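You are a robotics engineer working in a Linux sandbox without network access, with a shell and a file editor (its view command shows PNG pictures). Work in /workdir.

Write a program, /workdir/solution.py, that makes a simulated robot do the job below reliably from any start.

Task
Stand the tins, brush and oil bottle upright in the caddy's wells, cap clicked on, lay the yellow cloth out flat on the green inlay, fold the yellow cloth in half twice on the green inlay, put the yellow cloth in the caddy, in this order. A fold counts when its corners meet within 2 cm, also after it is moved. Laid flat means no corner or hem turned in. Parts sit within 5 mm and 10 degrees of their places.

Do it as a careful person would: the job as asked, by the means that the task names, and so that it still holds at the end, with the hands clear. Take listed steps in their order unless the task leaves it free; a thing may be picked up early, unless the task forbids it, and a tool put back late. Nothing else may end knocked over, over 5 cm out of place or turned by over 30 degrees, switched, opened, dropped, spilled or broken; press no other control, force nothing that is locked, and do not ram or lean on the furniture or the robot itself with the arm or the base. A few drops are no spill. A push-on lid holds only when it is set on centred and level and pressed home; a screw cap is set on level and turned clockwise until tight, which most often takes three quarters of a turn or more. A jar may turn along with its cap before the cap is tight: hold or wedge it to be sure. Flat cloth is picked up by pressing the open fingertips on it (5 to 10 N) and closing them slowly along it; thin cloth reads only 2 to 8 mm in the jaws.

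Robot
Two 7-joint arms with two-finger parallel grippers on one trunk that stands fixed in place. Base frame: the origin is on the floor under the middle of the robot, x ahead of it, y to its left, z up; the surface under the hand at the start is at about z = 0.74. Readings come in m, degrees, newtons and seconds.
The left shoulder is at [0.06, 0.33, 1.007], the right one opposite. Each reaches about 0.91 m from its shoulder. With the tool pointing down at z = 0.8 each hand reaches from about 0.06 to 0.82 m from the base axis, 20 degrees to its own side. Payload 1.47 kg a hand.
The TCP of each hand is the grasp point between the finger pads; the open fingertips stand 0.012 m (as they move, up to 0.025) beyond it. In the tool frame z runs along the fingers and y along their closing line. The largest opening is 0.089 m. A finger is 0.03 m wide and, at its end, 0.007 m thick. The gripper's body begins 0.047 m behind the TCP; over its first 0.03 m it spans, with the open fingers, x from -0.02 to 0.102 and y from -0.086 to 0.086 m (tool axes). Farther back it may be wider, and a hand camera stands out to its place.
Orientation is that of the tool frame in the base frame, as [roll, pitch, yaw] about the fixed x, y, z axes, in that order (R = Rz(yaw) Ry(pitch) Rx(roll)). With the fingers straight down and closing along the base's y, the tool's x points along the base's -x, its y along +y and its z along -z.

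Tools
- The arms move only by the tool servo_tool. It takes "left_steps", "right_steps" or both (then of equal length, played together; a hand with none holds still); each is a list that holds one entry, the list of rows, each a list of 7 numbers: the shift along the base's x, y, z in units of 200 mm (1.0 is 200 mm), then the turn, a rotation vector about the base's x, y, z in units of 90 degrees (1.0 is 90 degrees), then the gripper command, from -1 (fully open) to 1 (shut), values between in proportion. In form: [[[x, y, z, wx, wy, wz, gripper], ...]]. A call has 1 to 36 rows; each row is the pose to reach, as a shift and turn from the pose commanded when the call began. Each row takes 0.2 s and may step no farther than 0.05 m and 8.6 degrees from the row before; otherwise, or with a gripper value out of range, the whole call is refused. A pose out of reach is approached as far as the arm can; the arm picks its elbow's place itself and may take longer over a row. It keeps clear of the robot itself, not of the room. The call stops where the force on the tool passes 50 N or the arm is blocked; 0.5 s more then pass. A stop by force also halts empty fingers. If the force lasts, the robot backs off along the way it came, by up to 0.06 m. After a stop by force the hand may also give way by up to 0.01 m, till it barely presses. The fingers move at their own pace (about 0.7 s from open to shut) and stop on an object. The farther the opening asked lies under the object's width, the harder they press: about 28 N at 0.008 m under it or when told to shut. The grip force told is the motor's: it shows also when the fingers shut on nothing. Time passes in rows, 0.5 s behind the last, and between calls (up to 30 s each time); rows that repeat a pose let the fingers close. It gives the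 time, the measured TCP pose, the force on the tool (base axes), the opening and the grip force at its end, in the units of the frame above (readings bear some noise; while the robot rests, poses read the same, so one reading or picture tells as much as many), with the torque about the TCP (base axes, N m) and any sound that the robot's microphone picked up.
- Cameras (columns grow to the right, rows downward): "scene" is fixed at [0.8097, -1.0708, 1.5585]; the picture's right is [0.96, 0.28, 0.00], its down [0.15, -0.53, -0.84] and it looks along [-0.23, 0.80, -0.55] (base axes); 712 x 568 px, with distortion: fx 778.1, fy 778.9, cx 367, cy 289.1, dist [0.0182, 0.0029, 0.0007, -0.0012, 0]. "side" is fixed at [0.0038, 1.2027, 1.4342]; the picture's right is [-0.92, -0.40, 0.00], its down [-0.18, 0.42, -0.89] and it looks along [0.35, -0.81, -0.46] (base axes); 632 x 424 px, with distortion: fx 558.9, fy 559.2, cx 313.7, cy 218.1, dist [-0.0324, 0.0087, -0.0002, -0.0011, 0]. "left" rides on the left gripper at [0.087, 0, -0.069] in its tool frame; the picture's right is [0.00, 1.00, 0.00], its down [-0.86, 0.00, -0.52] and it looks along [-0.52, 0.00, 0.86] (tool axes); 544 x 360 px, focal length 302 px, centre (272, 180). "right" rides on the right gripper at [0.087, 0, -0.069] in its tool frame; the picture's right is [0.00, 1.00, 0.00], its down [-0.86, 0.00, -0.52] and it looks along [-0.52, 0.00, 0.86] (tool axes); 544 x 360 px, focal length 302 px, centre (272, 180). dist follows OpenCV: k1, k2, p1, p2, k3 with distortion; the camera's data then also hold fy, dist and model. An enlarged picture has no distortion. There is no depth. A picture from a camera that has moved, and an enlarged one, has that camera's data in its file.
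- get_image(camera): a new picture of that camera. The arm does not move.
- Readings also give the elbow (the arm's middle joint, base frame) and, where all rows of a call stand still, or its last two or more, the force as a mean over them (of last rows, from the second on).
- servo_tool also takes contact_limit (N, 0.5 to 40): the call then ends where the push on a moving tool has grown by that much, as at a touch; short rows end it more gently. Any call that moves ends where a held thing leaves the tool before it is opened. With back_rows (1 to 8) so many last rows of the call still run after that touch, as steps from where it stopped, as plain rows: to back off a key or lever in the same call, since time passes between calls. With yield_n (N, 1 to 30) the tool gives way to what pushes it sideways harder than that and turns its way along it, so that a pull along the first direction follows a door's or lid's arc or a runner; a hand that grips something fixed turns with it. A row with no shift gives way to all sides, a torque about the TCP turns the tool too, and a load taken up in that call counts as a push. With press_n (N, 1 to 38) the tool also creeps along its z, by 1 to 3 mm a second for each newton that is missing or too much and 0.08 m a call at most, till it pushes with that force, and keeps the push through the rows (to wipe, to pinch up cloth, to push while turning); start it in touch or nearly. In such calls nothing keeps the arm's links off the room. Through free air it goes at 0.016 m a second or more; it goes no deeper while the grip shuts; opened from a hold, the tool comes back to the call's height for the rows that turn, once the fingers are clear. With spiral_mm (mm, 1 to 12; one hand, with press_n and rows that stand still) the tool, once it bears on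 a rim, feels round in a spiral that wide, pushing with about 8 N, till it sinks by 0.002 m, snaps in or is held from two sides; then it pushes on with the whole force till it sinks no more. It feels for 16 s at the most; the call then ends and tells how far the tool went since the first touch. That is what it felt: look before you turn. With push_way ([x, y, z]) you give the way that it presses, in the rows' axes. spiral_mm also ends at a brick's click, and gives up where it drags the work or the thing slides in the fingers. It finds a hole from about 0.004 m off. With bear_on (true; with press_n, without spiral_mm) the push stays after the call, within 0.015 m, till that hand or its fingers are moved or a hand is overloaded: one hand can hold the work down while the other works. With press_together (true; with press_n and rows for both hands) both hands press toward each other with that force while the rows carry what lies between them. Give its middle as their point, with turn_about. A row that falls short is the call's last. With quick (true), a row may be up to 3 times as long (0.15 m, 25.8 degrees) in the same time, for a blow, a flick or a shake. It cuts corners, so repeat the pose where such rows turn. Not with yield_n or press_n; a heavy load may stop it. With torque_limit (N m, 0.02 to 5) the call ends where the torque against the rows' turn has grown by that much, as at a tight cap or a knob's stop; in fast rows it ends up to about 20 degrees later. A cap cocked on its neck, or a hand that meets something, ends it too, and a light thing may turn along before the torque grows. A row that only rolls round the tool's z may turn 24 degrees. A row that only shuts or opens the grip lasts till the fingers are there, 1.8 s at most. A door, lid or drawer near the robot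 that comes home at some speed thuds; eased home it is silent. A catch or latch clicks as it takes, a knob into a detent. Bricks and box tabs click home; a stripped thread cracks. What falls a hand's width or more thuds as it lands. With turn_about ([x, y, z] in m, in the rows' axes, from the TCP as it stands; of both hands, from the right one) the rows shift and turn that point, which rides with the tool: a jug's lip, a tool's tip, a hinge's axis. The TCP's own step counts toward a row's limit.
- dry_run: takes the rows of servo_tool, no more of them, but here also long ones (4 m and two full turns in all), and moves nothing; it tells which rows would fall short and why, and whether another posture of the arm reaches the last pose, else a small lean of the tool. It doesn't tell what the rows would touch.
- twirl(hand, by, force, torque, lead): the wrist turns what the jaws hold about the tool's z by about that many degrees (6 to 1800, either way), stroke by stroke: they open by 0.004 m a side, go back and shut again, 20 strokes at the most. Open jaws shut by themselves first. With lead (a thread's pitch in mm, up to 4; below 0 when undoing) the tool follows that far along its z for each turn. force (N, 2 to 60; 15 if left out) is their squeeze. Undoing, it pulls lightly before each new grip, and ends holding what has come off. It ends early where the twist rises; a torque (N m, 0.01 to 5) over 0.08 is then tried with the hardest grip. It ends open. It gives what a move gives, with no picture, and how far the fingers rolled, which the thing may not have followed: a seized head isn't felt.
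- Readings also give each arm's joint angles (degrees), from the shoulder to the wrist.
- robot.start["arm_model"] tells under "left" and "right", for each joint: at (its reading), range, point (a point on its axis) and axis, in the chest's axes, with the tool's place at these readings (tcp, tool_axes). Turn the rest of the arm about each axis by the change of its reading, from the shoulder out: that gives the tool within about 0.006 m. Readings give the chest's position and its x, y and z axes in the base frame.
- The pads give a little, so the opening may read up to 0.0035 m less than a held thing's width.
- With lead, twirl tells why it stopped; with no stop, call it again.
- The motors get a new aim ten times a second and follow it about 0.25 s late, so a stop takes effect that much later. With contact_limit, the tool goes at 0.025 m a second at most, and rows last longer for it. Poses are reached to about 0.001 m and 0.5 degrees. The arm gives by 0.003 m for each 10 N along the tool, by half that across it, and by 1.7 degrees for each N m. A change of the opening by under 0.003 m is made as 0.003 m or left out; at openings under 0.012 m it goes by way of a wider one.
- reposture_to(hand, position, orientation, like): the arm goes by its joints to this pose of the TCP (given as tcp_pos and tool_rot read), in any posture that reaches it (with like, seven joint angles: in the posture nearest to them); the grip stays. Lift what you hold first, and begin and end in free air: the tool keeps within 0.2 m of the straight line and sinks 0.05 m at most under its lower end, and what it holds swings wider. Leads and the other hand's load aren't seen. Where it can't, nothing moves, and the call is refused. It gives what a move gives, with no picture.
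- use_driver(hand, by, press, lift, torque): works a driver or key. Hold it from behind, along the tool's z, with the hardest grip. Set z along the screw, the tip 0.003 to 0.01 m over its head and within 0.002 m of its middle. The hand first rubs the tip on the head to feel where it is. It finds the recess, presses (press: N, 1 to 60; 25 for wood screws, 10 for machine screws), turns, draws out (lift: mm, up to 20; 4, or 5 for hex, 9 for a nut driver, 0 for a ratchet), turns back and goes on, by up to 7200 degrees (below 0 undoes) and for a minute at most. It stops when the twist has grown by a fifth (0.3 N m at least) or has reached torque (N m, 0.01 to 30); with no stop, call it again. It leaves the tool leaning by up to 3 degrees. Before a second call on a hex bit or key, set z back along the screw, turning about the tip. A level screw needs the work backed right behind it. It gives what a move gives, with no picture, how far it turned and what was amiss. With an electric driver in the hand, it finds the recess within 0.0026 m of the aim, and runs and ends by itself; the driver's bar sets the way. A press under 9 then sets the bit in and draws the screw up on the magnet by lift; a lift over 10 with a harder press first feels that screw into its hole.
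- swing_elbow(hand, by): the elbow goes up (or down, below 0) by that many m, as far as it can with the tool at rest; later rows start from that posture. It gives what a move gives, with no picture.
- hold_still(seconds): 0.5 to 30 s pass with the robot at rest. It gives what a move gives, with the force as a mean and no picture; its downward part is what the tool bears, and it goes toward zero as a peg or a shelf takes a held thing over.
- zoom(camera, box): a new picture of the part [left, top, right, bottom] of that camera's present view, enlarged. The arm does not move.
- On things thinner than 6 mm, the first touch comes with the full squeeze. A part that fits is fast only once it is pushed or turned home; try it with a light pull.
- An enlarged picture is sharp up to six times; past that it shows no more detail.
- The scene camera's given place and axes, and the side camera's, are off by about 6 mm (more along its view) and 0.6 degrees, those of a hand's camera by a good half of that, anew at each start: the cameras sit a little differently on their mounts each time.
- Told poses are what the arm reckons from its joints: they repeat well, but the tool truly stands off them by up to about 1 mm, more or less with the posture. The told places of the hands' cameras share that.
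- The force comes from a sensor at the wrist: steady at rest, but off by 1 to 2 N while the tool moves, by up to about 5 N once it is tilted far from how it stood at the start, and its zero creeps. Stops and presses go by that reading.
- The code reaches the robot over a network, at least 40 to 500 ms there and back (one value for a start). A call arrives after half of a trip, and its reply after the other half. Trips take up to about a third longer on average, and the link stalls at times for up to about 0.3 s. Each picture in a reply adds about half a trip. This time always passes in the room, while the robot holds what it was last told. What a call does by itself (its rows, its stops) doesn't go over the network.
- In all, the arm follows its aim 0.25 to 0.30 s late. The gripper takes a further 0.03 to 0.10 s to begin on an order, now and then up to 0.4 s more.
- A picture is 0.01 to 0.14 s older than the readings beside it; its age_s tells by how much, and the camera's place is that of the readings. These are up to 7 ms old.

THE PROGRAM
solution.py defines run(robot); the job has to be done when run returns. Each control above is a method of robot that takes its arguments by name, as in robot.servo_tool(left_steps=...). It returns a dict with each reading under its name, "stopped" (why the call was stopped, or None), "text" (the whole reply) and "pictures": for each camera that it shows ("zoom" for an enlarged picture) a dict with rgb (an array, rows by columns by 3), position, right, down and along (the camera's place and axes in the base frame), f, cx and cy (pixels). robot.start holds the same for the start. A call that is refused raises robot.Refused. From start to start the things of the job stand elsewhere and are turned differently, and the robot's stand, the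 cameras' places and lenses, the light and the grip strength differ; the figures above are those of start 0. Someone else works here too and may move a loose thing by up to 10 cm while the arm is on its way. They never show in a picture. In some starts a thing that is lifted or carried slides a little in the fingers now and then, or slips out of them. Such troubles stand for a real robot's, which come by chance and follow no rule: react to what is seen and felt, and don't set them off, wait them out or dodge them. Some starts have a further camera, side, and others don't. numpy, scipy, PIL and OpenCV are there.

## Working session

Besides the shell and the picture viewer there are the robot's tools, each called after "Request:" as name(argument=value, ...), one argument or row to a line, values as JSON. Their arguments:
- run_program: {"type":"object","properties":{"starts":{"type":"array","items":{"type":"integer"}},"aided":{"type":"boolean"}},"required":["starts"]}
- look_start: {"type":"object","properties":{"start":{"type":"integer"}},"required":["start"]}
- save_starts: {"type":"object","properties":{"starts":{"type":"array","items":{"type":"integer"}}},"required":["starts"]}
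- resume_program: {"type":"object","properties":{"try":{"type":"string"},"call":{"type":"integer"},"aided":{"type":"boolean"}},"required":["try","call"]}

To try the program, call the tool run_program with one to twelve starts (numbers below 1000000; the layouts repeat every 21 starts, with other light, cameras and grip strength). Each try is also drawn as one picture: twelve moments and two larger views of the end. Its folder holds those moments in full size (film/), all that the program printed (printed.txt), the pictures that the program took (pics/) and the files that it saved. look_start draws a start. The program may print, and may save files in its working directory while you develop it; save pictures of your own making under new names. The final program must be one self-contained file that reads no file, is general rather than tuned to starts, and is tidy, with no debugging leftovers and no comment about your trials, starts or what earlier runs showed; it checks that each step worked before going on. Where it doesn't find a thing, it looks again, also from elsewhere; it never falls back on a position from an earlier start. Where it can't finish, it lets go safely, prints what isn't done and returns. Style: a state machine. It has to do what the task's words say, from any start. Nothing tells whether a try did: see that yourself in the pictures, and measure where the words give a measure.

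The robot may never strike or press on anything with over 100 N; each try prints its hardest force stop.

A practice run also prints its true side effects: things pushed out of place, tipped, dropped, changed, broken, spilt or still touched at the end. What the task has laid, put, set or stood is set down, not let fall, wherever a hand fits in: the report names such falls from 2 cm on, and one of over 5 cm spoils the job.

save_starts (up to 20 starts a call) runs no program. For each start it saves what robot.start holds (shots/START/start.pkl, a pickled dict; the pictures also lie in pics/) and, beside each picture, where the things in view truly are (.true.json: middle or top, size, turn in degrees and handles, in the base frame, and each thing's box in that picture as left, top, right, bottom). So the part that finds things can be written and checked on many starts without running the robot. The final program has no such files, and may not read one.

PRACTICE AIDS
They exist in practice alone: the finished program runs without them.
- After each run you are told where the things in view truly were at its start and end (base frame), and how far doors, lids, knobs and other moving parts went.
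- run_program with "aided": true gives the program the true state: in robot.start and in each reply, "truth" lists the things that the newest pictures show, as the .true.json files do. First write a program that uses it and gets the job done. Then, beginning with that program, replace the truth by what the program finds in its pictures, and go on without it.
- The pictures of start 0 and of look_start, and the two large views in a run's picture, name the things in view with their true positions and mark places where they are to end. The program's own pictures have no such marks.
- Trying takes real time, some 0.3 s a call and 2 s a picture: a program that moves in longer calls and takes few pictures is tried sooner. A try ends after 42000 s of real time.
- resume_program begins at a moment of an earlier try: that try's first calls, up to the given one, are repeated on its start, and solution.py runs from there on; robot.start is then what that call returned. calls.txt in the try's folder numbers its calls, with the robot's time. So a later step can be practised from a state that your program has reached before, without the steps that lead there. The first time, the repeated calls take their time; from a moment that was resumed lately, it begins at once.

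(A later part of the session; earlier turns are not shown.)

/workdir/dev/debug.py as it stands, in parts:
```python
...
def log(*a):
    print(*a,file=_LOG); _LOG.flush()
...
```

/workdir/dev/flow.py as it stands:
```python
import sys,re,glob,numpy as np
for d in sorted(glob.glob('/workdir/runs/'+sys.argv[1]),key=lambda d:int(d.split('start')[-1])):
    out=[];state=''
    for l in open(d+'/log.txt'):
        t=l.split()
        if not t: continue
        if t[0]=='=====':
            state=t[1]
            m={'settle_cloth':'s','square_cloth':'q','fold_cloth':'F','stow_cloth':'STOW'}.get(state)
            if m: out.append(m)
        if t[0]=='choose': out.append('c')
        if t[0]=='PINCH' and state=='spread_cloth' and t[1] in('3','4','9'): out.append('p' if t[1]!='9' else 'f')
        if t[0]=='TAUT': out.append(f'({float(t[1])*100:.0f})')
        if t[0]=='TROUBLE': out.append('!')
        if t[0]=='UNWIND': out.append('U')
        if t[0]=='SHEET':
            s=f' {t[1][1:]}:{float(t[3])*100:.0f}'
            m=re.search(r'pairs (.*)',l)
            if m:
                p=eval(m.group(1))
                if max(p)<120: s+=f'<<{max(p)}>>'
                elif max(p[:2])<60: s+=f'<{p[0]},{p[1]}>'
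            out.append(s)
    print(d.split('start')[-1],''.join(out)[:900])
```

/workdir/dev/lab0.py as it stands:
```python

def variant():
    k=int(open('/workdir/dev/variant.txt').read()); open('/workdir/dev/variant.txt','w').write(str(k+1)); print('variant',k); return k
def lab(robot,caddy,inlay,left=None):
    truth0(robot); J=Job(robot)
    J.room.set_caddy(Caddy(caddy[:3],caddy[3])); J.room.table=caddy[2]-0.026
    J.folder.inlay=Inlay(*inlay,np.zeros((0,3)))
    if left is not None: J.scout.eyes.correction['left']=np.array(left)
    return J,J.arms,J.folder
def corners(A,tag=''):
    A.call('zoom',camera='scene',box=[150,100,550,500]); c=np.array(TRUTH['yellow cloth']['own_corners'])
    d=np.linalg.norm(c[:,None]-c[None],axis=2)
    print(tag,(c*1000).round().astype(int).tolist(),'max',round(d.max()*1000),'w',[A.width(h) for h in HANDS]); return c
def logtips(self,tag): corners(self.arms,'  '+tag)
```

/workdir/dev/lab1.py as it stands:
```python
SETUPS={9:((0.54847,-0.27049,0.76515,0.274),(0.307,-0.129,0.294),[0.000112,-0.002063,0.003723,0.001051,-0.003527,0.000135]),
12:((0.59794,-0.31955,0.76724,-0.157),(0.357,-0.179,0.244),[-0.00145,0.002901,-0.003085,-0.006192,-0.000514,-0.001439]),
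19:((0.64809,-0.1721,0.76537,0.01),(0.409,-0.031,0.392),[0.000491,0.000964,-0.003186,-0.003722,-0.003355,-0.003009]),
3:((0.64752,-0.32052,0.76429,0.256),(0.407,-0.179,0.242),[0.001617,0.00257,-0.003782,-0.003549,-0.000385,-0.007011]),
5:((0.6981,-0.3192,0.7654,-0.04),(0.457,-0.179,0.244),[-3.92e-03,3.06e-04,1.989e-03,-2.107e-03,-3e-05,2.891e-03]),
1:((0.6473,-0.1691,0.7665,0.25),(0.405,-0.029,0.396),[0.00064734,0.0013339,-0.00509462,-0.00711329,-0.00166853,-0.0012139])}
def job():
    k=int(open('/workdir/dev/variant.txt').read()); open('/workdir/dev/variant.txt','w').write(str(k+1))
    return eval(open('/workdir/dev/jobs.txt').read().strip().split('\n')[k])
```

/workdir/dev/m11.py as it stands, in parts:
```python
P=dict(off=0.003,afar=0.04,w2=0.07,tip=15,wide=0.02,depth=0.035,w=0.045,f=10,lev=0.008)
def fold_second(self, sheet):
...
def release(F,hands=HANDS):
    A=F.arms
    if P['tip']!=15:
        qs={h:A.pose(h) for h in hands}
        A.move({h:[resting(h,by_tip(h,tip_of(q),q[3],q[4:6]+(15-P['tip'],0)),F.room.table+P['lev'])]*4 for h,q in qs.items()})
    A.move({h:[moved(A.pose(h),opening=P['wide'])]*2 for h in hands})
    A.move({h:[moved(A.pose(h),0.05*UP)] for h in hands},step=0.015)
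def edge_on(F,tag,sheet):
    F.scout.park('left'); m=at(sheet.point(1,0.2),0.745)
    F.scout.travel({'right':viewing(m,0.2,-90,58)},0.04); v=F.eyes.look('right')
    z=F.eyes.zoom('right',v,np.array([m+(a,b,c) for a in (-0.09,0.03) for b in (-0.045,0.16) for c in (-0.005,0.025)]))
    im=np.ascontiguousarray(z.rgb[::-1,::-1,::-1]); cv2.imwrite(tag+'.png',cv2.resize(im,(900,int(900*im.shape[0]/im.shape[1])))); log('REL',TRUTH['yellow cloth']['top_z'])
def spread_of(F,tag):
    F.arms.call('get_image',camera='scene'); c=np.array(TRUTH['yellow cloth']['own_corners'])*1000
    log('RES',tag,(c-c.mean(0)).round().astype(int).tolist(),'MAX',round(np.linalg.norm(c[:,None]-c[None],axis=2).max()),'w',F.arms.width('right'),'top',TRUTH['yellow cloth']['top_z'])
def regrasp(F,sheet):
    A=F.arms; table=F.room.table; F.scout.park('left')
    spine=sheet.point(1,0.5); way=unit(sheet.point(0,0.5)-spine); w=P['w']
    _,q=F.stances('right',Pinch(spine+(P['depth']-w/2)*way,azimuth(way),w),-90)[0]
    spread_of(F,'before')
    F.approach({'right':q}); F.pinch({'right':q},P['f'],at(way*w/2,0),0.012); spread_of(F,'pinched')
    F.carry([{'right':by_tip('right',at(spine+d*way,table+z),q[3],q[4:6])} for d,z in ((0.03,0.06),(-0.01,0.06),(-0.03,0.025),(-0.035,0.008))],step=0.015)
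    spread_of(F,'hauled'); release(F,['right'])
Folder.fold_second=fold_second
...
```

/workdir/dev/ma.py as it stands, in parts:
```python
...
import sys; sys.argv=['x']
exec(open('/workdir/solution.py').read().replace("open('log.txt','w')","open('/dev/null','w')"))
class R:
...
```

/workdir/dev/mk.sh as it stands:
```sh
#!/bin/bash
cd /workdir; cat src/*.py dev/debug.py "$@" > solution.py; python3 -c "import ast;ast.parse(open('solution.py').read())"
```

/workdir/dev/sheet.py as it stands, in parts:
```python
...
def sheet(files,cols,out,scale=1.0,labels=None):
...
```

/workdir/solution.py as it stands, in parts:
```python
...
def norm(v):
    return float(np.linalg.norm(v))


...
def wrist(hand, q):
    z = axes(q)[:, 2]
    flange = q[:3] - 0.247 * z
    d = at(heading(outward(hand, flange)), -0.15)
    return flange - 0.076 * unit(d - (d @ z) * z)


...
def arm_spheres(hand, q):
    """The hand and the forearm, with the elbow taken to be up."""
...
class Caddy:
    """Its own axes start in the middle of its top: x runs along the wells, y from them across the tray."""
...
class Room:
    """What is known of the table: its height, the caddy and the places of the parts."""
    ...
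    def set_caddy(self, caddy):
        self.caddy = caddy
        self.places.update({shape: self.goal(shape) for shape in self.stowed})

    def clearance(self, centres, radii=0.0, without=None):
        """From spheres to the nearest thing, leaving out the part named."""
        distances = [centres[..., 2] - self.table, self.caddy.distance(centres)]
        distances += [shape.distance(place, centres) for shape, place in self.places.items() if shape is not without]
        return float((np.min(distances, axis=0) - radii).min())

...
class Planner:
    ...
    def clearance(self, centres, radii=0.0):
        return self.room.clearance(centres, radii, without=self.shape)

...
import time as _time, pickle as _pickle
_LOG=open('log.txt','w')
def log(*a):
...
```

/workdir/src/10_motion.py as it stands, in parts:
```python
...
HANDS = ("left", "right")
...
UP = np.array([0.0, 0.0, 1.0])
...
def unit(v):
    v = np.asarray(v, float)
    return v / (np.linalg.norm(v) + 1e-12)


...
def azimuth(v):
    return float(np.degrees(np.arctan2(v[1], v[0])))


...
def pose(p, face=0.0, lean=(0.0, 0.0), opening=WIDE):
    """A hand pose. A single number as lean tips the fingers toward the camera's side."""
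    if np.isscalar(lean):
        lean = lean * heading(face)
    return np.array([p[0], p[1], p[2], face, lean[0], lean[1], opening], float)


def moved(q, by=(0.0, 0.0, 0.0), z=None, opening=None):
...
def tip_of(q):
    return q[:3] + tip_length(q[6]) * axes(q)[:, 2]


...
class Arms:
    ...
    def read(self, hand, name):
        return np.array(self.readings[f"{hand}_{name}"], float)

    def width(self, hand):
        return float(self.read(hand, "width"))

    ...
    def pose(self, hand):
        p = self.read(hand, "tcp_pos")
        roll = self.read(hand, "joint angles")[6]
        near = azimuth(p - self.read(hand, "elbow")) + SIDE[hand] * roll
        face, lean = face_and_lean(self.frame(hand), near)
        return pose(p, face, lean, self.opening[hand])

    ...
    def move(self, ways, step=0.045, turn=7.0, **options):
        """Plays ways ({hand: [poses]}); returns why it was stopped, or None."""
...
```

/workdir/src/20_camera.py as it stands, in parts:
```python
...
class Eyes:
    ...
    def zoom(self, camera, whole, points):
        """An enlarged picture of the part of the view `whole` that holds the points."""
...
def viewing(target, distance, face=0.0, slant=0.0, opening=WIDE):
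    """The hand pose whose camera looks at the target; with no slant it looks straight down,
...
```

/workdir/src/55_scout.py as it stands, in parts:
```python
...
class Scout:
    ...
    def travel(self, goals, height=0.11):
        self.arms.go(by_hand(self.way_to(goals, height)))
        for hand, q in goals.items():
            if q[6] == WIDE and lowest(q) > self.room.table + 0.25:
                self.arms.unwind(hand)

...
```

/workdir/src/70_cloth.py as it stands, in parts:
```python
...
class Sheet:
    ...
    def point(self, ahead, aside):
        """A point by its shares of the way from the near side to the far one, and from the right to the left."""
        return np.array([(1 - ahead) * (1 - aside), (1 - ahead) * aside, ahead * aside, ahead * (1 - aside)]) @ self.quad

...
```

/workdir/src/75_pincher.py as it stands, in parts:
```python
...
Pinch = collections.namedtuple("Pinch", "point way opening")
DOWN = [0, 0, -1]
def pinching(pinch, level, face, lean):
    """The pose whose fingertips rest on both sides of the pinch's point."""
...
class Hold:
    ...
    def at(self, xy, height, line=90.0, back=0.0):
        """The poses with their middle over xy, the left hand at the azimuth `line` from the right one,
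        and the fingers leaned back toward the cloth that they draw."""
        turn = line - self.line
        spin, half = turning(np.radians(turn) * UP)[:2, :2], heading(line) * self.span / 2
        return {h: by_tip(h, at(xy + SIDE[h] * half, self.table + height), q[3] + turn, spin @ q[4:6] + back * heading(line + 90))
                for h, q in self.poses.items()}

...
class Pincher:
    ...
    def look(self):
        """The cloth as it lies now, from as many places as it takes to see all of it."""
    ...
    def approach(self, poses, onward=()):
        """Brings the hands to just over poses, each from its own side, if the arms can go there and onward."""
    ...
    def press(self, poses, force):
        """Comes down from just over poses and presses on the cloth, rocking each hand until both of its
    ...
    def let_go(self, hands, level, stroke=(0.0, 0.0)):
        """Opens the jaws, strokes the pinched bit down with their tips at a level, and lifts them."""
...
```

View /workdir/runs/055_start9/edge0.png

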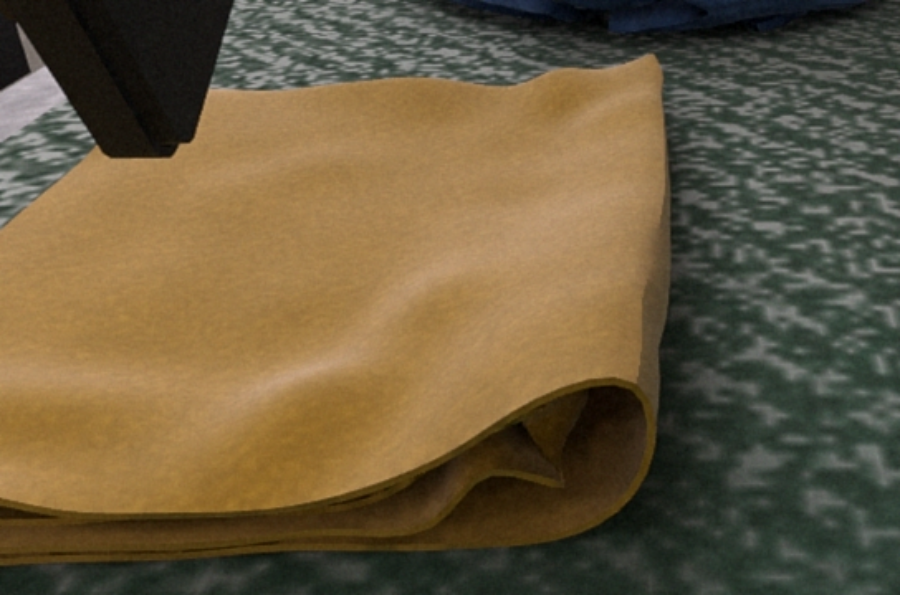

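```bash
cd /workdir && python - <<'E'
p='dev/m11.py'; s=open(p).read()
s=s.replace("at(spine+d*way,table+z),q[3],q[4:6])} for d,z in ((0.03,0.06),(-0.01,0.06),(-0.03,0.025),(-0.035,0.008))],step=0.015)","at(spine+(P['depth']+d)*way,table+z),q[3],q[4:6])} for d,z in ((0.0,0.06),(-0.03,0.06),(-0.045,0.025),(-0.05,0.008))],step=0.015)")
s=s.replace("spread_of(F,'hauled'); release(F,['right'])","spread_of(F,'hauled'); F.let_go(['right'],table+P.get('sl',0.008),-P.get('stroke',0.03)*way)")
open(p,'w').write(s)
E
cat > dev/jobs.txt <<'E'
dict(s=9,do=['l',dict(w=0.06,depth=0.08),'g','l','g','l','g','l','e'])
E
echo 0 > dev/variant.txt; dev/mk.sh dev/lab0.py dev/lab1.py dev/m11.py
```

```text
(no output)
```

Request:
resume_program(
  try="055_start9",
  call=169,
  aided=true,
)

```text
start 9: the program ran to its end; ended at 462 s after 71 calls; force stops 0; side effects: none; picture: runs/056_start9/film.png
truly, at the start (base frame, m): polish tin middle [0.358, -0.185, 0.762], turned -168.0 degrees; wax tin middle [0.33, -0.364, 0.762], turned 113.0 degrees; oil bottle middle [0.333, -0.301, 0.782], turned 73.0 degrees; dusting brush middle [0.463, -0.07, 0.748], turned 13.0 degrees; black bottle cap middle [0.326, -0.44, 0.749], turned 136.0 degrees; yellow cloth middle [0.486, 0.041, 0.757], its own corners [[0.405, 0.061, 0.741], [0.372, 0.008, 0.762], [0.581, -0.027, 0.741], [0.606, 0.154, 0.742]], 31% lying open; green inlay top [0.588, 0.227, 0.74], turned -90.0 degrees; caddy top [0.548, -0.238, 0.745], turned -90.0 degrees; caddy middle [0.548, -0.27, 0.753], turned -90.0 degrees
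truly, at the end (base frame, m): polish tin middle [0.358, -0.185, 0.762], turned -168.0 degrees; wax tin middle [0.33, -0.364, 0.762], turned 113.0 degrees; oil bottle middle [0.333, -0.301, 0.782], turned 73.0 degrees; dusting brush middle [0.545, -0.433, 0.748], turned -85.0 degrees; black bottle cap middle [0.326, -0.44, 0.749], turned 136.0 degrees; yellow cloth middle [0.524, 0.126, 0.76], its own corners [[0.515, 0.066, 0.746], [0.419, 0.031, 0.743], [0.509, 0.033, 0.747], [0.494, 0.05, 0.753]], 24% lying open; green inlay top [0.588, 0.227, 0.74], turned -90.0 degrees; caddy top [0.548, -0.238, 0.745], turned -90.0 degrees; blue t-shirt middle [0.495, 0.382, 0.762], its own corners (two of the hem, then the upper outer ends) [[0.444, 0.359, 0.743], [0.499, 0.388, 0.742], [0.527, 0.32, 0.741], [0.451, 0.497, 0.741]], the middle of its top edge [0.54, 0.417, 0.742], 22% lying open; caddy middle [0.548, -0.27, 0.753], turned -90.0 degrees
```

```bash
cd /workdir && grep -E "SHEET|REL|RES" runs/056_start9/log.txt | cut -c1-120
```

```text
   SHEET k0 area 0.260 L [148, 152] W [213, 208] short  over [-36, -141, -67] | open 0.25 c [[43, 145, 5], [60, 143, 0],
RES {'w': 0.06, 'depth': 0.08}
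RES before [[-8, 2, 2], [9, 0, -2], [1, -4, -2], [-3, 2, 2]] MAX 18 w 0.0888 top 0.767
RES pinched [[-7, 1, 2], [9, -1, -2], [1, -3, -2], [-3, 2, 2]] MAX 17 w 0.0108 top 0.782
RES hauled [[9, 20, -2], [-7, -10, -6], [-2, -9, 0], [1, 0, 10]] MAX 34 w 0.0108 top 0.781
   SHEET k1 area 0.218 L [138, 152] W [188, 182] short  over [-34, -150, -75] | open 0.25 c [[81, 178, 3], [52, 140, 1],
RES before [[18, 26, -4], [-11, -12, -6], [-5, -12, 0], [-2, -2, 10]] MAX 48 w 0.0888 top 0.784
RES pinched [[13, 28, -4], [-10, -14, -6], [-3, -12, 0], [-1, -2, 10]] MAX 48 w 0.0069 top 0.788
RES hauled [[14, 23, 1], [-62, -9, -7], [28, -14, -1], [18, -1, 8]] MAX 90 w 0.0069 top 0.796
   SHEET k2 area 0.061 L [59, 80] W [155, 151] short  over [-110, -166, -75] | open 0.25 c [[154, 177, 4], [68, 152, 2],
RES before [[23, 20, -4], [-63, -5, -6], [24, -14, 0], [16, -1, 8]] MAX 90 w 0.0888 top 0.786
RES pinched [[22, 25, -3], [-59, -13, -7], [25, -13, 2], [11, 1, 7]] MAX 90 w 0.0141 top 0.805
RES hauled [[23, 22, -2], [-63, -14, -5], [28, -10, -1], [11, 2, 8]] MAX 94 w 0.0141 top 0.8
   SHEET k3 area 0.076 L [57, 82] W [148, 174] short  over [-165, -171, -64] | open 0.24 c [[208, 195, 5], [112, 160, 2]
REL 0.819
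```

```bash
cd /workdir && cat >> dev/m11.py <<'E'
def film(F,sheet,tag):
    A=F.arms; table=F.room.table; h='left'
    spine=sheet.point(1,0.1); way=unit(sheet.point(0,0.1)-spine); w=P['w']
    q=pinching(Pinch(spine+(P['depth']-w/2)*way,azimuth(way),w),table,azimuth(way)%360-90,0)
    spread_of(F,'before'); m=at(sheet.point(1,0.0),0.748)
    F.scout.travel({'right':viewing(m,0.25,-90,60)},0.04); v=F.eyes.look('right'); ims=[]
    def shot():
        z=F.eyes.zoom('right',v,np.array([m+(a,0,c) for a in (-0.06,0.025) for c in (-0.012,0.032)]))
        im=cv2.resize(np.ascontiguousarray(z.rgb[::-1,::-1,::-1]),(480,280)); cv2.putText(im,f"{A.width(h)*1000:.1f} {A.pose(h)[4]:.1f}",(5,20),0,0.6,(255,255,255),1); ims.append(im)
    F.approach({h:q}); shot(); reading=F.press({h:q},P['f']); shot()
    q=A.pose(h); tilt0=q[4:6]@way; H=(w+0.007)*np.sin(np.radians(tilt0)); log('RES tilt',tilt0,H)
    inner=tip_of(q)[:2]+way*w/2
    for o in P.get('steps',(0.036,0.028,0.02,0.013,0.0)):
        q=A.pose(h); t=np.degrees(np.arcsin(min(0.4,H/(o+0.007)))) if P.get('prog') else tilt0
        n=moved(q,opening=o); n[4:6]+=(t-q[4:6]@way)*way
        n[:2]+=inner-way*o/2-tip_of(n)[:2]
        A.move({h:[q+(n-q)*k for k in (0.5,1,1)]},press_n=reading,push_way=DOWN); shot()
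    A.move({h:[A.pose(h)]*3},press_n=3,push_way=DOWN)
    A.move({h:[moved(A.pose(h),0.012*UP)]},step=0.005); shot()
    A.move({h:[moved(A.pose(h),at(-0.02*way,0.02))]},step=0.01); shot(); spread_of(F,'lifted')
    while len(ims)%3: ims.append(ims[0]*0)
    cv2.imwrite(tag+'.png',np.vstack([np.hstack(ims[k:k+3]) for k in range(0,len(ims),3)]))
_run=run
def run(robot):
    v=job(); P.update(v); log('JOB',v)
    J,A,F=lab(robot,*SETUPS[v['s']]); A.opening={h:0.0 if A.width(h)<0.015 else A.width(h) for h in HANDS}; n=0
    for step in v['do']:
        if isinstance(step,dict): P.update(step); log('RES',step)
        if step=='l': sheet=F.look()
        if step=='2': F.fold_second(sheet)
        if step=='o': release(F)
        if step=='e': edge_on(F,f'edge{n}',sheet); n+=1
        if step=='f': film(F,sheet,f'pinch{n}'); n+=1
        if step=='g': regrasp(F,sheet)
E
cat > dev/jobs.txt <<'E'
dict(s=9,do=['l','f'],w=0.045,depth=0.035)
E
echo 0 > dev/variant.txt; dev/mk.sh dev/lab0.py dev/lab1.py dev/m11.py
```

```text
(no output)
```

Request:
resume_program(
  try="055_start9",
  call=169,
  aided=true,
)

```text
start 9: the program ran to its end; ended at 385 s after 37 calls; force stops 0; side effects: polishing cloth is still touched; picture: runs/057_start9/film.png
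truly, at the start (base frame, m): polish tin middle [0.358, -0.185, 0.762], turned -168.0 degrees; wax tin middle [0.33, -0.364, 0.762], turned 113.0 degrees; oil bottle middle [0.333, -0.301, 0.782], turned 73.0 degrees; dusting brush middle [0.463, -0.07, 0.748], turned 13.0 degrees; black bottle cap middle [0.326, -0.44, 0.749], turned 136.0 degrees; yellow cloth middle [0.486, 0.041, 0.757], its own corners [[0.405, 0.061, 0.741], [0.372, 0.008, 0.762], [0.581, -0.027, 0.741], [0.606, 0.154, 0.742]], 31% lying open; green inlay top [0.588, 0.227, 0.74], turned -90.0 degrees; caddy top [0.548, -0.238, 0.745], turned -90.0 degrees; caddy middle [0.548, -0.27, 0.753], turned -90.0 degrees
truly, at the end (base frame, m): polish tin middle [0.358, -0.185, 0.762], turned -168.0 degrees; wax tin middle [0.33, -0.364, 0.762], turned 113.0 degrees; oil bottle middle [0.333, -0.301, 0.782], turned 73.0 degrees; dusting brush middle [0.545, -0.433, 0.748], turned -85.0 degrees; black bottle cap middle [0.326, -0.44, 0.749], turned 136.0 degrees; yellow cloth middle [0.43, 0.107, 0.751], its own corners [[0.373, 0.0, 0.748], [0.389, -0.001, 0.741], [0.379, -0.003, 0.744], [0.375, 0.002, 0.746]], 23% lying open; green inlay top [0.588, 0.227, 0.74], turned -90.0 degrees; caddy top [0.548, -0.238, 0.745], turned -90.0 degrees; caddy middle [0.548, -0.27, 0.753], turned -90.0 degrees; blue t-shirt middle [0.495, 0.382, 0.762], its own corners (two of the hem, then the upper outer ends) [[0.444, 0.359, 0.743], [0.499, 0.388, 0.742], [0.527, 0.32, 0.741], [0.451, 0.497, 0.741]], the middle of its top edge [0.54, 0.417, 0.742], 22% lying open
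```

```bash
cd /workdir && grep -E "SHEET|REL|RES|press " runs/057_start9/log.txt | cut -c1-120
```

```text
   SHEET k0 area 0.260 L [148, 152] W [213, 208] short  over [-36, -141, -67] | open 0.25 c [[43, 145, 5], [60, 143, 0],
RES before [[-8, 2, 2], [9, 0, -2], [1, -4, -2], [-3, 2, 2]] MAX 18 w 0.0888 top 0.767
   press left 10.2 -1.23 [-0.19 -0.21]
   press left 9.7 -1.24 [-1.3  -0.15]
   press left 9.7 -1.11 [-1.98 -0.48]
   press left 10.4 -1.19 [-3.19 -0.33]
   press left 10.5 -0.58 [-3.78 -0.54]
   press left 9.9 -0.53 [-4.1  -0.15]
   press left 9.9 -0.23 [-4.39 -0.36]
RES tilt 4.400733563961701 0.00399005326163648
RES lifted [[-6, 0, 3], [10, 0, -4], [0, -2, -1], [-4, 2, 1]] MAX 17 w 0.0888 top 0.801
```

View /workdir/runs/057_start9/pinch0.png

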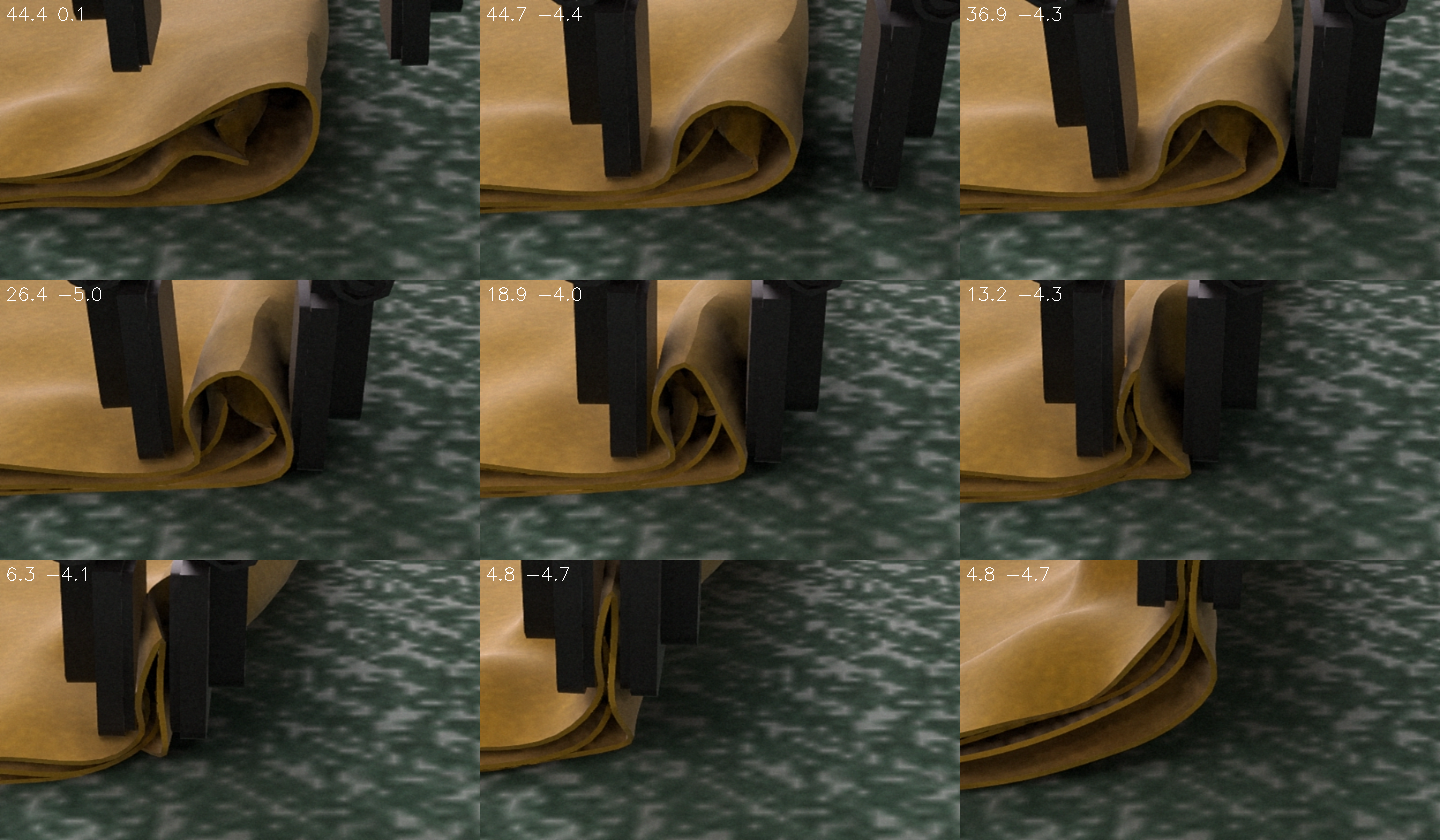

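```bash
cd /workdir && python - <<'E'
p='dev/m11.py'; s=open(p).read()
s=s.replace("F.let_go(['right'],table+P.get('sl',0.008),-P.get('stroke',0.03)*way)","release(F,['right'])")
s=s.replace("((0.0,0.06),(-0.03,0.06),(-0.045,0.025),(-0.05,0.008))","((-0.005,0.06),(-0.04,0.06),(-0.06,0.025),(-0.065,0.012))")
open(p,'w').write(s)
E
cat > dev/jobs.txt <<'E'
dict(s=9,do='lglglglgle',w=0.045,depth=0.035)
E
echo 0 > dev/variant.txt; dev/mk.sh dev/lab0.py dev/lab1.py dev/m11.py
```

```text
(no output)
```

Request:
resume_program(
  try="055_start9",
  call=169,
  aided=true,
)

```text
start 9: the program ran to its end; ended at 518 s after 108 calls; force stops 0; side effects: none; picture: runs/058_start9/film.png
truly, at the start (base frame, m): polish tin middle [0.358, -0.185, 0.762], turned -168.0 degrees; wax tin middle [0.33, -0.364, 0.762], turned 113.0 degrees; oil bottle middle [0.333, -0.301, 0.782], turned 73.0 degrees; dusting brush middle [0.463, -0.07, 0.748], turned 13.0 degrees; black bottle cap middle [0.326, -0.44, 0.749], turned 136.0 degrees; yellow cloth middle [0.486, 0.041, 0.757], its own corners [[0.405, 0.061, 0.741], [0.372, 0.008, 0.762], [0.581, -0.027, 0.741], [0.606, 0.154, 0.742]], 31% lying open; green inlay top [0.588, 0.227, 0.74], turned -90.0 degrees; caddy top [0.548, -0.238, 0.745], turned -90.0 degrees; caddy middle [0.548, -0.27, 0.753], turned -90.0 degrees
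truly, at the end (base frame, m): polish tin middle [0.358, -0.185, 0.762], turned -168.0 degrees; wax tin middle [0.33, -0.364, 0.762], turned 113.0 degrees; oil bottle middle [0.333, -0.301, 0.782], turned 73.0 degrees; dusting brush middle [0.545, -0.433, 0.748], turned -85.0 degrees; black bottle cap middle [0.326, -0.44, 0.749], turned 136.0 degrees; yellow cloth middle [0.625, 0.104, 0.744], its own corners [[0.537, 0.025, 0.749], [0.535, 0.024, 0.741], [0.527, 0.024, 0.744], [0.538, 0.027, 0.748]], 26% lying open; green inlay top [0.588, 0.227, 0.74], turned -90.0 degrees; caddy top [0.548, -0.238, 0.745], turned -90.0 degrees; caddy middle [0.548, -0.27, 0.753], turned -90.0 degrees; blue t-shirt middle [0.495, 0.382, 0.762], its own corners (two of the hem, then the upper outer ends) [[0.444, 0.359, 0.743], [0.499, 0.388, 0.742], [0.527, 0.32, 0.741], [0.451, 0.497, 0.741]], the middle of its top edge [0.54, 0.417, 0.742], 22% lying open
```

```bash
cd /workdir && grep -E "SHEET|REL|RES" runs/058_start9/log.txt | cut -c1-100
```

```text
   SHEET k0 area 0.260 L [148, 152] W [213, 208] short  over [-36, -141, -67] | open 0.25 c [[43, 14
RES before [[-8, 2, 2], [9, 0, -2], [1, -4, -2], [-3, 2, 2]] MAX 18 w 0.0888 top 0.767
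RES pinched [[-7, 3, 2], [9, -2, -2], [1, -3, -2], [-3, 3, 2]] MAX 17 w 0.0108 top 0.77
RES hauled [[-3, 2, 4], [6, -2, -4], [-2, -4, -1], [0, 2, 2]] MAX 13 w 0.0108 top 0.767
   SHEET k1 area 0.258 L [150, 150] W [213, 207] short  over [-90, -145, -62] | open 0.25 c [[91, 15
RES before [[-2, 2, 4], [6, -1, -5], [-2, -3, -2], [0, 2, 2]] MAX 12 w 0.0888 top 0.762
RES pinched [[-3, 3, 4], [5, -2, -4], [-2, -3, -1], [0, 3, 2]] MAX 12 w 0.0108 top 0.769
RES hauled [[-1, 2, 4], [3, -2, -4], [-4, -3, -2], [2, 2, 2]] MAX 10 w 0.0108 top 0.766
   SHEET k2 area 0.247 L [146, 143] W [207, 206] short  over [-134, -142, -58] | open 0.26 c [[137, 
RES before [[-1, 2, 4], [3, -2, -5], [-5, -3, -2], [2, 2, 2]] MAX 11 w 0.0888 top 0.761
RES pinched [[-1, 1, 3], [4, -2, -3], [-4, -2, 0], [2, 2, 1]] MAX 9 w 0.0108 top 0.769
RES hauled [[0, 2, 4], [3, -1, -4], [-5, -2, -1], [2, 2, 2]] MAX 9 w 0.0108 top 0.766
   SHEET k3 area 0.261 L [154, 151] W [212, 207] short  over [-180, -134, -59] | open 0.26 c [[183, 
RES before [[0, 1, 4], [3, -1, -5], [-5, -2, -2], [2, 2, 2]] MAX 10 w 0.0888 top 0.76
RES pinched [[0, 1, 3], [4, -1, -4], [-4, -2, -1], [2, 3, 1]] MAX 9 w 0.0099 top 0.77
RES hauled [[2, 1, 3], [0, -1, -5], [-7, -1, -1], [4, 2, 2]] MAX 12 w 0.0099 top 0.77
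   SHEET k4 area 0.263 L [156, 151] W [211, 208] short  over [-222, -119, -69] | open 0.26 c [[230, 
REL 0.761
```

```bash
cd /workdir && cat src/50_room.py; grep -h -B1 "leant\|leans\|leaned" runs/048_start*/log.txt | cut -c1-420 | head -12
```

```text
# ----------------------------------------------------------------------------
# The caddy, and where everything stands
# ----------------------------------------------------------------------------

class Caddy:
    """Its own axes start in the middle of its top: x runs along the wells, y from them across the tray."""

    HALF = np.array([0.125, 0.1325])
    HEIGHT, DEPTH, WALL = 0.026, 0.021, 0.005
    TRAY_EDGE, WELL_ROW = -0.0625, -0.0975
    WELLS = {POLISH: (-0.089, 0.0255), WAX: (-0.02, 0.021), BOTTLE: (0.042, 0.0169), BRUSH: (0.098, 0.0079)}

    def __init__(self, top, yaw):
        self.top, self.yaw = np.array(top, float), yaw
        self.frame = turning(np.radians(yaw) * UP)

    def point(self, x, y, z=0.0):
        return self.top + self.frame @ [x, y, z]

    def local(self, points):
        return (points - self.top) @ self.frame

    def well(self, shape):
        """The middle of the floor of the shape's well."""
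        return self.point(self.WELLS[shape][0], self.WELL_ROW, -self.DEPTH)

    def tray(self, x=0.0, y=0.0):
        return self.point(x, (self.TRAY_EDGE + self.HALF[1] - self.WALL) / 2 + y, -self.DEPTH)

    def over_tray(self, points):
        x, y, _ = np.moveaxis(self.local(points), -1, 0)
        return (np.abs(x) < self.HALF[0] - self.WALL) & (y > self.TRAY_EDGE) & (y < self.HALF[1] - self.WALL)

    def distance(self, points):
        (a, b), w, p = self.HALF, self.WALL, self.local(points)
        boxes = np.array([(-a, -b, 0, a, self.TRAY_EDGE), (-a, -b, 0, w - a, b), (a - w, -b, 0, a, b),
                          (-a, b - w, 0, a, b), (-a, -b, -self.DEPTH, a, b)])
        p = p[..., None, :]
        excess = np.concatenate([np.maximum(boxes[:, :2] - p[..., :2], p[..., :2] - boxes[:, 3:]),
                                 p[..., 2:] - boxes[:, 2:3]], -1)
        return beyond(excess).min(-1)

    def edges(self, filled=()):
        a, b = self.HALF
        found = [ring((x, self.WELL_ROW, 0), r, 36) for shape, (x, r) in self.WELLS.items() if shape not in filled]
        found += [line((s * a, 0.006 - b, 0), (s * a, b - 0.006, 0), 30) for s in (-1, 1)]
        found += [line((0.01 - a, y, 0), (a - 0.01, y, 0), 30) for y in (-b, self.TRAY_EDGE, b)]
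        return np.vstack([f[0] for f in found]), np.vstack([f[1] for f in found])

    def fit(self, views, slide, filled=(), spread=None):
        """The caddy that suits the pictures' edges, and how well. A spread for the caddy's shift and turn
        that goes on with one for the camera's shift and turn also gives the camera's mounting error."""
        points, tangents = self.edges(filled)

        def carry(x, view, p):
            if len(x) > 4:
                view.correct(x[4:])
            return self.top + x[:3] + p @ (turning(x[3] * UP) @ self.frame).T

        x, share = fit_edges(views, lambda *_: (points, tangents @ self.frame.T), carry,
                             spread or (slide, slide, 0.0002, 4 * slide), slide)
        return Caddy(self.top + x[:3], self.yaw + np.degrees(x[3])), share, x[4:]

    @classmethod
    def find(cls, view, table, filled=()):
        """The caddy, if the picture shows most of it."""
        plan = Plan((0.15, -0.85), (1.15, 0.45), 0.003)
        teal = view.sample(view.colours["teal"], plan.points(table + cls.HEIGHT)) > 0.5
        for piece in pieces(opened(closed(teal, 3), 2), 1000)[:2]:
            middle, size, angle = cv2.minAreaRect(outline(piece).astype(np.float32))
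            if np.abs(np.sort(size) * plan.cell - 2 * cls.HALF).max() < 0.03:
                top = at(plan.place(middle), table + cls.HEIGHT)
                fits = [cls(top, wrap(angle + 90 * k)).fit([view], 0.012, filled) for k in range(4)]
                caddy, share, _ = max(fits, key=lambda fit: fit[1])
                if share > 0.45:
                    return caddy
        return None


class Room:
    """What is known of the table: its height, the caddy and the places of the parts."""

    def __init__(self):
        self.table = 0.74
        self.caddy = None
        self.places = {}
        self.stowed = []

    def goal(self, shape):
        if shape is CAP:
            return self.goal(BOTTLE)[0] + UP * (CAP_SEAT - BOTTLE.length / 2 + CAP.length / 2), UP
        return self.caddy.well(shape) + UP * shape.length / 2, UP

    def set_caddy(self, caddy):
        self.caddy = caddy
        self.places.update({shape: self.goal(shape) for shape in self.stowed})

    def clearance(self, centres, radii=0.0, without=None):
        """From spheres to the nearest thing, leaving out the part named."""
        distances = [centres[..., 2] - self.table, self.caddy.distance(centres)]
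        distances += [shape.distance(place, centres) for shape, place in self.places.items() if shape is not without]
        return float((np.min(distances, axis=0) - radii).min())

    def resting(self, shape, xy, axis):
        """The centres that the shape has when it rests over the points xy."""
        centres = np.concatenate([xy, np.full((len(xy), 1), self.table)], 1)
        caddy = self.caddy
        inside = (np.abs(caddy.local(centres)[:, :2]) < caddy.HALF).all(1)
        sunk = caddy.over_tray(centres)
        for owner, (_, radius) in caddy.WELLS.items():
            if standing(axis) and radius > shape.hold.width / 2:
                sunk |= np.linalg.norm(xy - caddy.well(owner)[:2], axis=1) < radius - shape.radius + 0.005
        centres[:, 2] += inside * caddy.HEIGHT - sunk * caddy.DEPTH + shape.half_height(axis)
        return centres

    def seeds(self, shape, views):
        """Patches of the shape's colours and of about its size: (view, pixel, height along the shape)."""
        points, _, areas, colours = shape.skin
        keys = sorted(set(colours) & {"red", "cream", "yellow", "blue", "black"})
        for view, colour, least in itertools.product(views, keys, (0.4, 0.9)):
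            _, _, stats, middles = cv2.connectedComponentsWithStats((view.colours[colour] > least).astype(np.uint8))
            band = colours == colour
            spots = view.on_level(middles, self.table + 0.02)
            size = stats[:, cv2.CC_STAT_AREA] * (np.linalg.norm(spots - view.position, axis=1) / view.focal[0]) ** 2
            ratio = np.abs(np.log(size / (0.12 * areas[band].sum()) + 1e-9))
            near = (np.abs(spots[:, :2] - [0.62, -0.1]) < [0.42, 0.6]).all(1)
            for k in [k for k in np.argsort(ratio) if ratio[k] < 1.7 and near[k]][:5]:
                yield view, middles[k], np.average(points[band, 2], weights=areas[band])

    def search(self, shape, views):
        """Places where the shape may rest, by the pictures' colours: [(likeness, place)], best first."""
        grid = np.stack(np.meshgrid(*[np.linspace(-1, 1, 7)] * 2), -1).reshape(-1, 2)

        def best_near(xy, axis, span):
            centres = self.resting(shape, xy + span * grid, axis)
            seeing = [view for view in views if view.sees(centres).mean() > 0.7]
            scores = sum((shape.likeness(view, centres, axis) for view in seeing), np.zeros(len(grid)))
            return scores.max() / (len(seeing) + 0.3 * (len(views) > 1) + 1e-9), (centres[np.argmax(scores)], axis)

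        found, tried = [], collections.defaultdict(list)
        for (view, pixel, height), axis in itertools.product(self.seeds(shape, views), shape.resting_axes()):
            spot = view.on_level(pixel, self.table + shape.half_height(axis) + height * axis[2]) - height * axis
            if all(norm(spot - other) > 0.005 for other in tried[tuple(axis)]):
                tried[tuple(axis)].append(spot)
                found.append(best_near(spot[:2], axis, 0.01))
        found = [best_near(centre[:2], axis, 0.003) for _, (centre, axis) in sorted(found, key=lambda f: -f[0])[:16]]
        return sorted(found, key=lambda f: -f[0])
#112 servo_tool t=217.6 real7  n1 L[0.8024, 0.2431, 0.7748][91, 11, -2] F[0.1, -0.6, -0.1] w0.0145 g0.1 n1 R[0.7997, 0.0167, 0.772][92, 22, 54] F[-0.2, 0.2, 0.3] w0.0139 g0.1
#113 servo_tool t=218.7 real4  n7 L[0.8105, 0.2431, 0.7709][91, 12, -1] F[0.0, -0.4, 0.1] w0.0205 g0.1 n7 R[0.8143, 0.0132, 0.7924][92, 27, 56] F[0.0, 0.0, 0.2] w0.0201 g0.1 | the right forearm leant on something, up to 46 N hardest press of base, trunk or arm so far: 42 N stops so far: 1 stopped in row 3 (right hand): the arm was blocked (forearm on something outside); the
===== look_at_cloth None 113
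#114 servo_tool t=224.2 real8  n24 L[0.5927, 0.1687, 1.0712][18, 27, -1] F[0.5, -0.1, -0.2] w0.0752 g0.1 n24 R[0.4499, -0.3004, 1.0381][18, 5, 11] F[0.0, 0.3, 0.1] w0.0752 g0.1 | the right forearm leant on something, up to 6 N hardest press of base, trunk or arm so far: 42 N stops so far: 1
--
#273 servo_tool t=532.5 real21  n19 L[0.7818, 0.2908, 0.79][92, 5, -1] F[0.3, -0.9, 0.0] w0.0023 g28.2 n19 R[0.7795, 0.0166, 0.7798][112, 12, 53] F[-0.2, 0.1, -0.2] w0.0017 g27.5 | hardest press of base, trunk or arm so far: 42 N stops so far: 1
#274 servo_tool t=533.6 real6  n2 L[0.7912, 0.2908, 0.7799][92, 7, 0] F[0.5, -0.5, -0.1] w0.0023 g28.0 n2 R[0.7899, 0.0152, 0.7777][112, 18, 56] F[-0.4, 0.4, -0.1] w0.0017 g27.9 | the right forearm leant on something, up to 25 N hardest press of base, trunk or arm so far: 42 N stops so far: 2 stopped in row 2 (right hand): the arm was blocked (forearm on something outside); the
TROUBLE the left hand did not arrive (stopped in row 2 (right hand): the arm was blocked (forearm on something outside); the commanded pose is now the measured one)
#275 servo_tool t=536.5 real13  n7 L[0.6838, 0.2975, 0.8508][92, 7, -1] F[0.7, -0.8, 0.2] w0.0023 g27.9 n7 R[0.6819, 0.0216, 0.8465][112, 17, 56] F[0.0, -0.1, 0.0] w0.0017 g27.8 | the right forearm leant on something, up to 10 N hardest press of base, trunk or arm so far: 42 N stops so far: 2
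--
#204 servo_tool t=388.1 real7  n1 L[0.8435, 0.1606, 0.7699][97, 28, 0] F[0.1, -0.6, 0.2] w0.0136 g0.0 n1 R[0.8451, -0.095, 0.7748][109, 30, 47] F[0.4, 0.2, 1.7] w0.014 g0.1
#205 servo_tool t=389.7 real6  n8 L[0.8614, 0.1606, 0.7735][97, 34, -2] F[-0.3, -0.3, -0.1] w0.0203 g0.0 n8 R[0.871, -0.1032, 0.7955][109, 44, 50] F[1.6, -1.3, 2.8] w0.0199 g0.0 | the right forearm leant on something, up to 64 N hardest press of base, trunk or arm so far: 63 N stops so far: 1 stopped in row 5 (right hand): the arm was blocked; the commanded pose is now the meas
```

```bash
cd /workdir && grep -H "stopped in row" runs/048_start*/log.txt | grep -v contact_limit | sed 's/runs.048_//; s/.log.txt//' | cut -c1-360 | head -12; python dev/flow.py '048*' | cut -c1-420
```

```text
start1:#113 servo_tool t=218.7 real4  n7 L[0.8105, 0.2431, 0.7709][91, 12, -1] F[0.0, -0.4, 0.1] w0.0205 g0.1 n7 R[0.8143, 0.0132, 0.7924][92, 27, 56] F[0.0, 0.0, 0.2] w0.0201 g0.1 | the right forearm leant on something, up to 46 N hardest press of base, trunk or arm so far: 42 N stops so far: 1 stopped in row 3 (right hand): the arm was blocked (forearm on 
start1:#274 servo_tool t=533.6 real6  n2 L[0.7912, 0.2908, 0.7799][92, 7, 0] F[0.5, -0.5, -0.1] w0.0023 g28.0 n2 R[0.7899, 0.0152, 0.7777][112, 18, 56] F[-0.4, 0.4, -0.1] w0.0017 g27.9 | the right forearm leant on something, up to 25 N hardest press of base, trunk or arm so far: 42 N stops so far: 2 stopped in row 2 (right hand): the arm was blocked (forearm
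start1:TROUBLE the left hand did not arrive (stopped in row 2 (right hand): the arm was blocked (forearm on something outside); the commanded pose is now the measured one)
start2:#205 servo_tool t=389.7 real6  n8 L[0.8614, 0.1606, 0.7735][97, 34, -2] F[-0.3, -0.3, -0.1] w0.0203 g0.0 n8 R[0.871, -0.1032, 0.7955][109, 44, 50] F[1.6, -1.3, 2.8] w0.0199 g0.0 | the right forearm leant on something, up to 64 N hardest press of base, trunk or arm so far: 63 N stops so far: 1 stopped in row 5 (right hand): the arm was blocked; the com
0  0:17ppp 1:31c(28) 2:78c(25) 3:94c(27) 4:100s 5:100q 6:100F 7:51<5,12>F 8:27<<32>>p 9:49c(38) 10:98c(39) 11:96c(41)U 12:97c(39) 13:98s 14:99c(39)U 15:98s 16:98c(39) 17:99s 18:100c(39) 19:99s 20:100c(39) 21:98s 22:99c(39)UU 23:98c(39) 24:98p 25:60p 26:67c(24)U 27:68c(27)
1 U 0:22c(30) 1:71c(26) 2:76c(21)U 3:98c(27) 4:100sU 5:100q 6:101c(40) 7:99c(38) 8:99c(38) 9:98c(26)!U 10:71c(27) 11:72c(27) 12:74p 13:52c(27) 14:73c(30) 15:72c(29) 16:70ppp 17:53c(36) 18:65c(33)U 19:86c(26) 20:100s 21:100q 22:100q 23:100q 24:100F 25:51<12,16>F
2 U 0:20ppp 1:26p! 2:44pp 3:37c(29) 4:77c(24)U 5:85c(22) 6:88c(24) 7:86c(22) 8:87c(24)U 9:86c(23) 10:88c(24) 11:88c(23)U 12:87c(25) 13:86p! 14:30s 15:30ppp 16:28ppp 17:22p 18:39s 19:39c(28) 20:74c(38)
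3 U 0:18ppp 1:28c(26) 2:44c(27) 3:52c(27) 4:99s 5:100q 6:100q 7:100q 8:100F 9:51<3,10>F 10:26<<17>>STOW 11:27<<28>>
5 U 0:22ppp 1:30ppp 2:48s 3:48ppp 4:46Up 5:32p 6:61s 7:61c(29) 8:54c(39) 9:87c(39) 10:99c(40)UU 11:90c(39) 12:97c(25) 13:94c(25)UU 14:99c(26) 15:94c(26) 16:93c(27) 17:99p 18:52s 19:52c(41) 20:53c(20) 21:65c(16) 22:92c(28)
9  0:29ppp 1:26p 2:40c(35) 3:88c(27)U 4:99s 5:99q 6:100q 7:100F 8:51<6,6>F 9:26<<16>>STOW 10:26<<39>> 11:28<<39>>! 12:28<<39>>! 13:28<<39>>! 14:28<<39>>! 15:28<<39>>! 16:28<<39>>! 17:28<<39>>! 18:28<<39>>! 19:28<<39>>! 20:28<<39>>!
10  0:18p 1:37p! 2:52c(40) 3:73c(39)U 4:99s 5:99c(26) 6:98s 7:99c(27)U 8:98s 9:100c(27) 10:98c(26) 11:100s 12:100q 13:101F 14:51<6,8>F 15:28<<29>>p 16:48p 17:46c(17) 18:74! 19:74c(39) 20:96c(27) 21:100sU 22:100q 23:102F 24:51<8,8>F 25:27<<34>>p 26:60c(18) 27:77c(40)
11  0:22pp 1:36p 2:29c(42) 3:56c(27) 4:98s 5:99q 6:99F 7:51<7,5>F 8:27<<25>>STOW 9:26<<22>>
12 U 0:25c(39) 1:78c(40) 2:99s 3:100c(27)U 4:100s 5:100F 6:52<4,3>F 7:27<<8>>STOW 8:26<<9>>
15 U 0:17p 1:47c(35) 2:75c(22) 3:80c(25) 4:90c(23) 5:99c(27) 6:100s 7:100F 8:51<6,4>F 9:26<<13>>STOW 10:26<<37>> 11:28<<37>>! 12:28<<37>>! 13:28<<37>>! 14:28<<37>>! 15:28<<37>>! 16:28<<37>>! 17:28<<37>>! 18:28<<37>>! 19:28<<37>>! 20:28<<37>>!
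17  0:18p 1:27pp 2:25p 3:34c(41)U 4:81c(26) 5:99c(27) 6:100s 7:100q 8:102q 9:101q 10:101F 11:51<8,5>F 12:27<<30>>p 13:59c(18) 14:81c(40) 15:98c(27) 16:100c(28) 17:101s 18:100q 19:101F 20:52<8,20>F 21:27<<53>>p 22:80c(28) 23:80c(25)U 24:98s 25:99q 26:99F 27:51<6,13>F 28:25<<22>>p
19  0:17Up 1:43s 2:43c(40) 3:63c(48) 4:55c(48) 5:55c(26)U 6:95c(27) 7:100s 8:100q 9:100F 10:51<21,5>F 11:26<<20>>STOW 12:27<<34>> 13:29<<34>>! 14:29<<34>>! 15:29<<34>>! 16:29<<34>>! 17:29<<34>>! 18:29<<34>>! 19:29<<34>>! 20:29<<34>>! 21:29<<34>>! 22:29<<34>>!
```

```bash
cd /workdir && cat > dev/mb.py <<'E'
exec(open('/workdir/solution.py').read().replace("open('log.txt','w')","open('/dev/null','w')"))
for cad,q in (((0.6473,-0.1691,0.766),[0.7899,0.0152,0.7777,112,18,56,0]),((0.6473,-0.1691,0.766),[0.7795,0.0166,0.7798,112,12,53,0]),((0.6473,-0.1691,0.766),[0.7997,0.0167,0.772,92,22,54,0]),((0.6473,-0.1691,0.766),[0.8143,0.0132,0.7924,92,27,56,0]),((0.698,-0.27,0.766),[0.871,-0.1032,0.7955,109,44,50,0]),((0.698,-0.27,0.766),[0.8451,-0.095,0.7748,109,30,47,0])):
    R=Room(); R.set_caddy(Caddy(cad,0)); q=np.array(q); c,r=arm_spheres('right',q)
    print(q[3:6],round(norm(q[4:6])),'wrist',wrist('right',q).round(3),'forearm clear',round(R.clearance(c[-8:],r[-8:]),3),'flange',round(R.clearance(c[-15:-11],r[-15:-11]),3))
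E
python dev/mb.py; grep -h "inlay" runs/048_start2/log.txt | head -2 | cut -c1-200
```

```text
[112.  18.  56.] 59 wrist [ 0.652 -0.169  0.896] forearm clear 0.089 flange 0.048
[112.  12.  53.] 54 wrist [ 0.66  -0.169  0.915] forearm clear 0.107 flange 0.06
[92. 22. 54.] 58 wrist [ 0.648 -0.158  0.888] forearm clear 0.088 flange 0.044
[92. 27. 56.] 62 wrist [ 0.649 -0.157  0.895] forearm clear 0.093 flange 0.054
[109.  44.  50.] 67 wrist [ 0.661 -0.229  0.879] forearm clear 0.079 flange 0.055
[109.  30.  47.] 56 wrist [ 0.667 -0.237  0.897] forearm clear 0.097 flange 0.06
===== find_inlay None 16
   inlay 0.45699999999999996 -0.129 0.29400000000000004 47 [ 0.69766844 -0.27073314  0.76566748] -0.18062702115848978 [0.0005241871738636061, -0.003264363329041957, -0.00018434197229632394, 0.00153023
```

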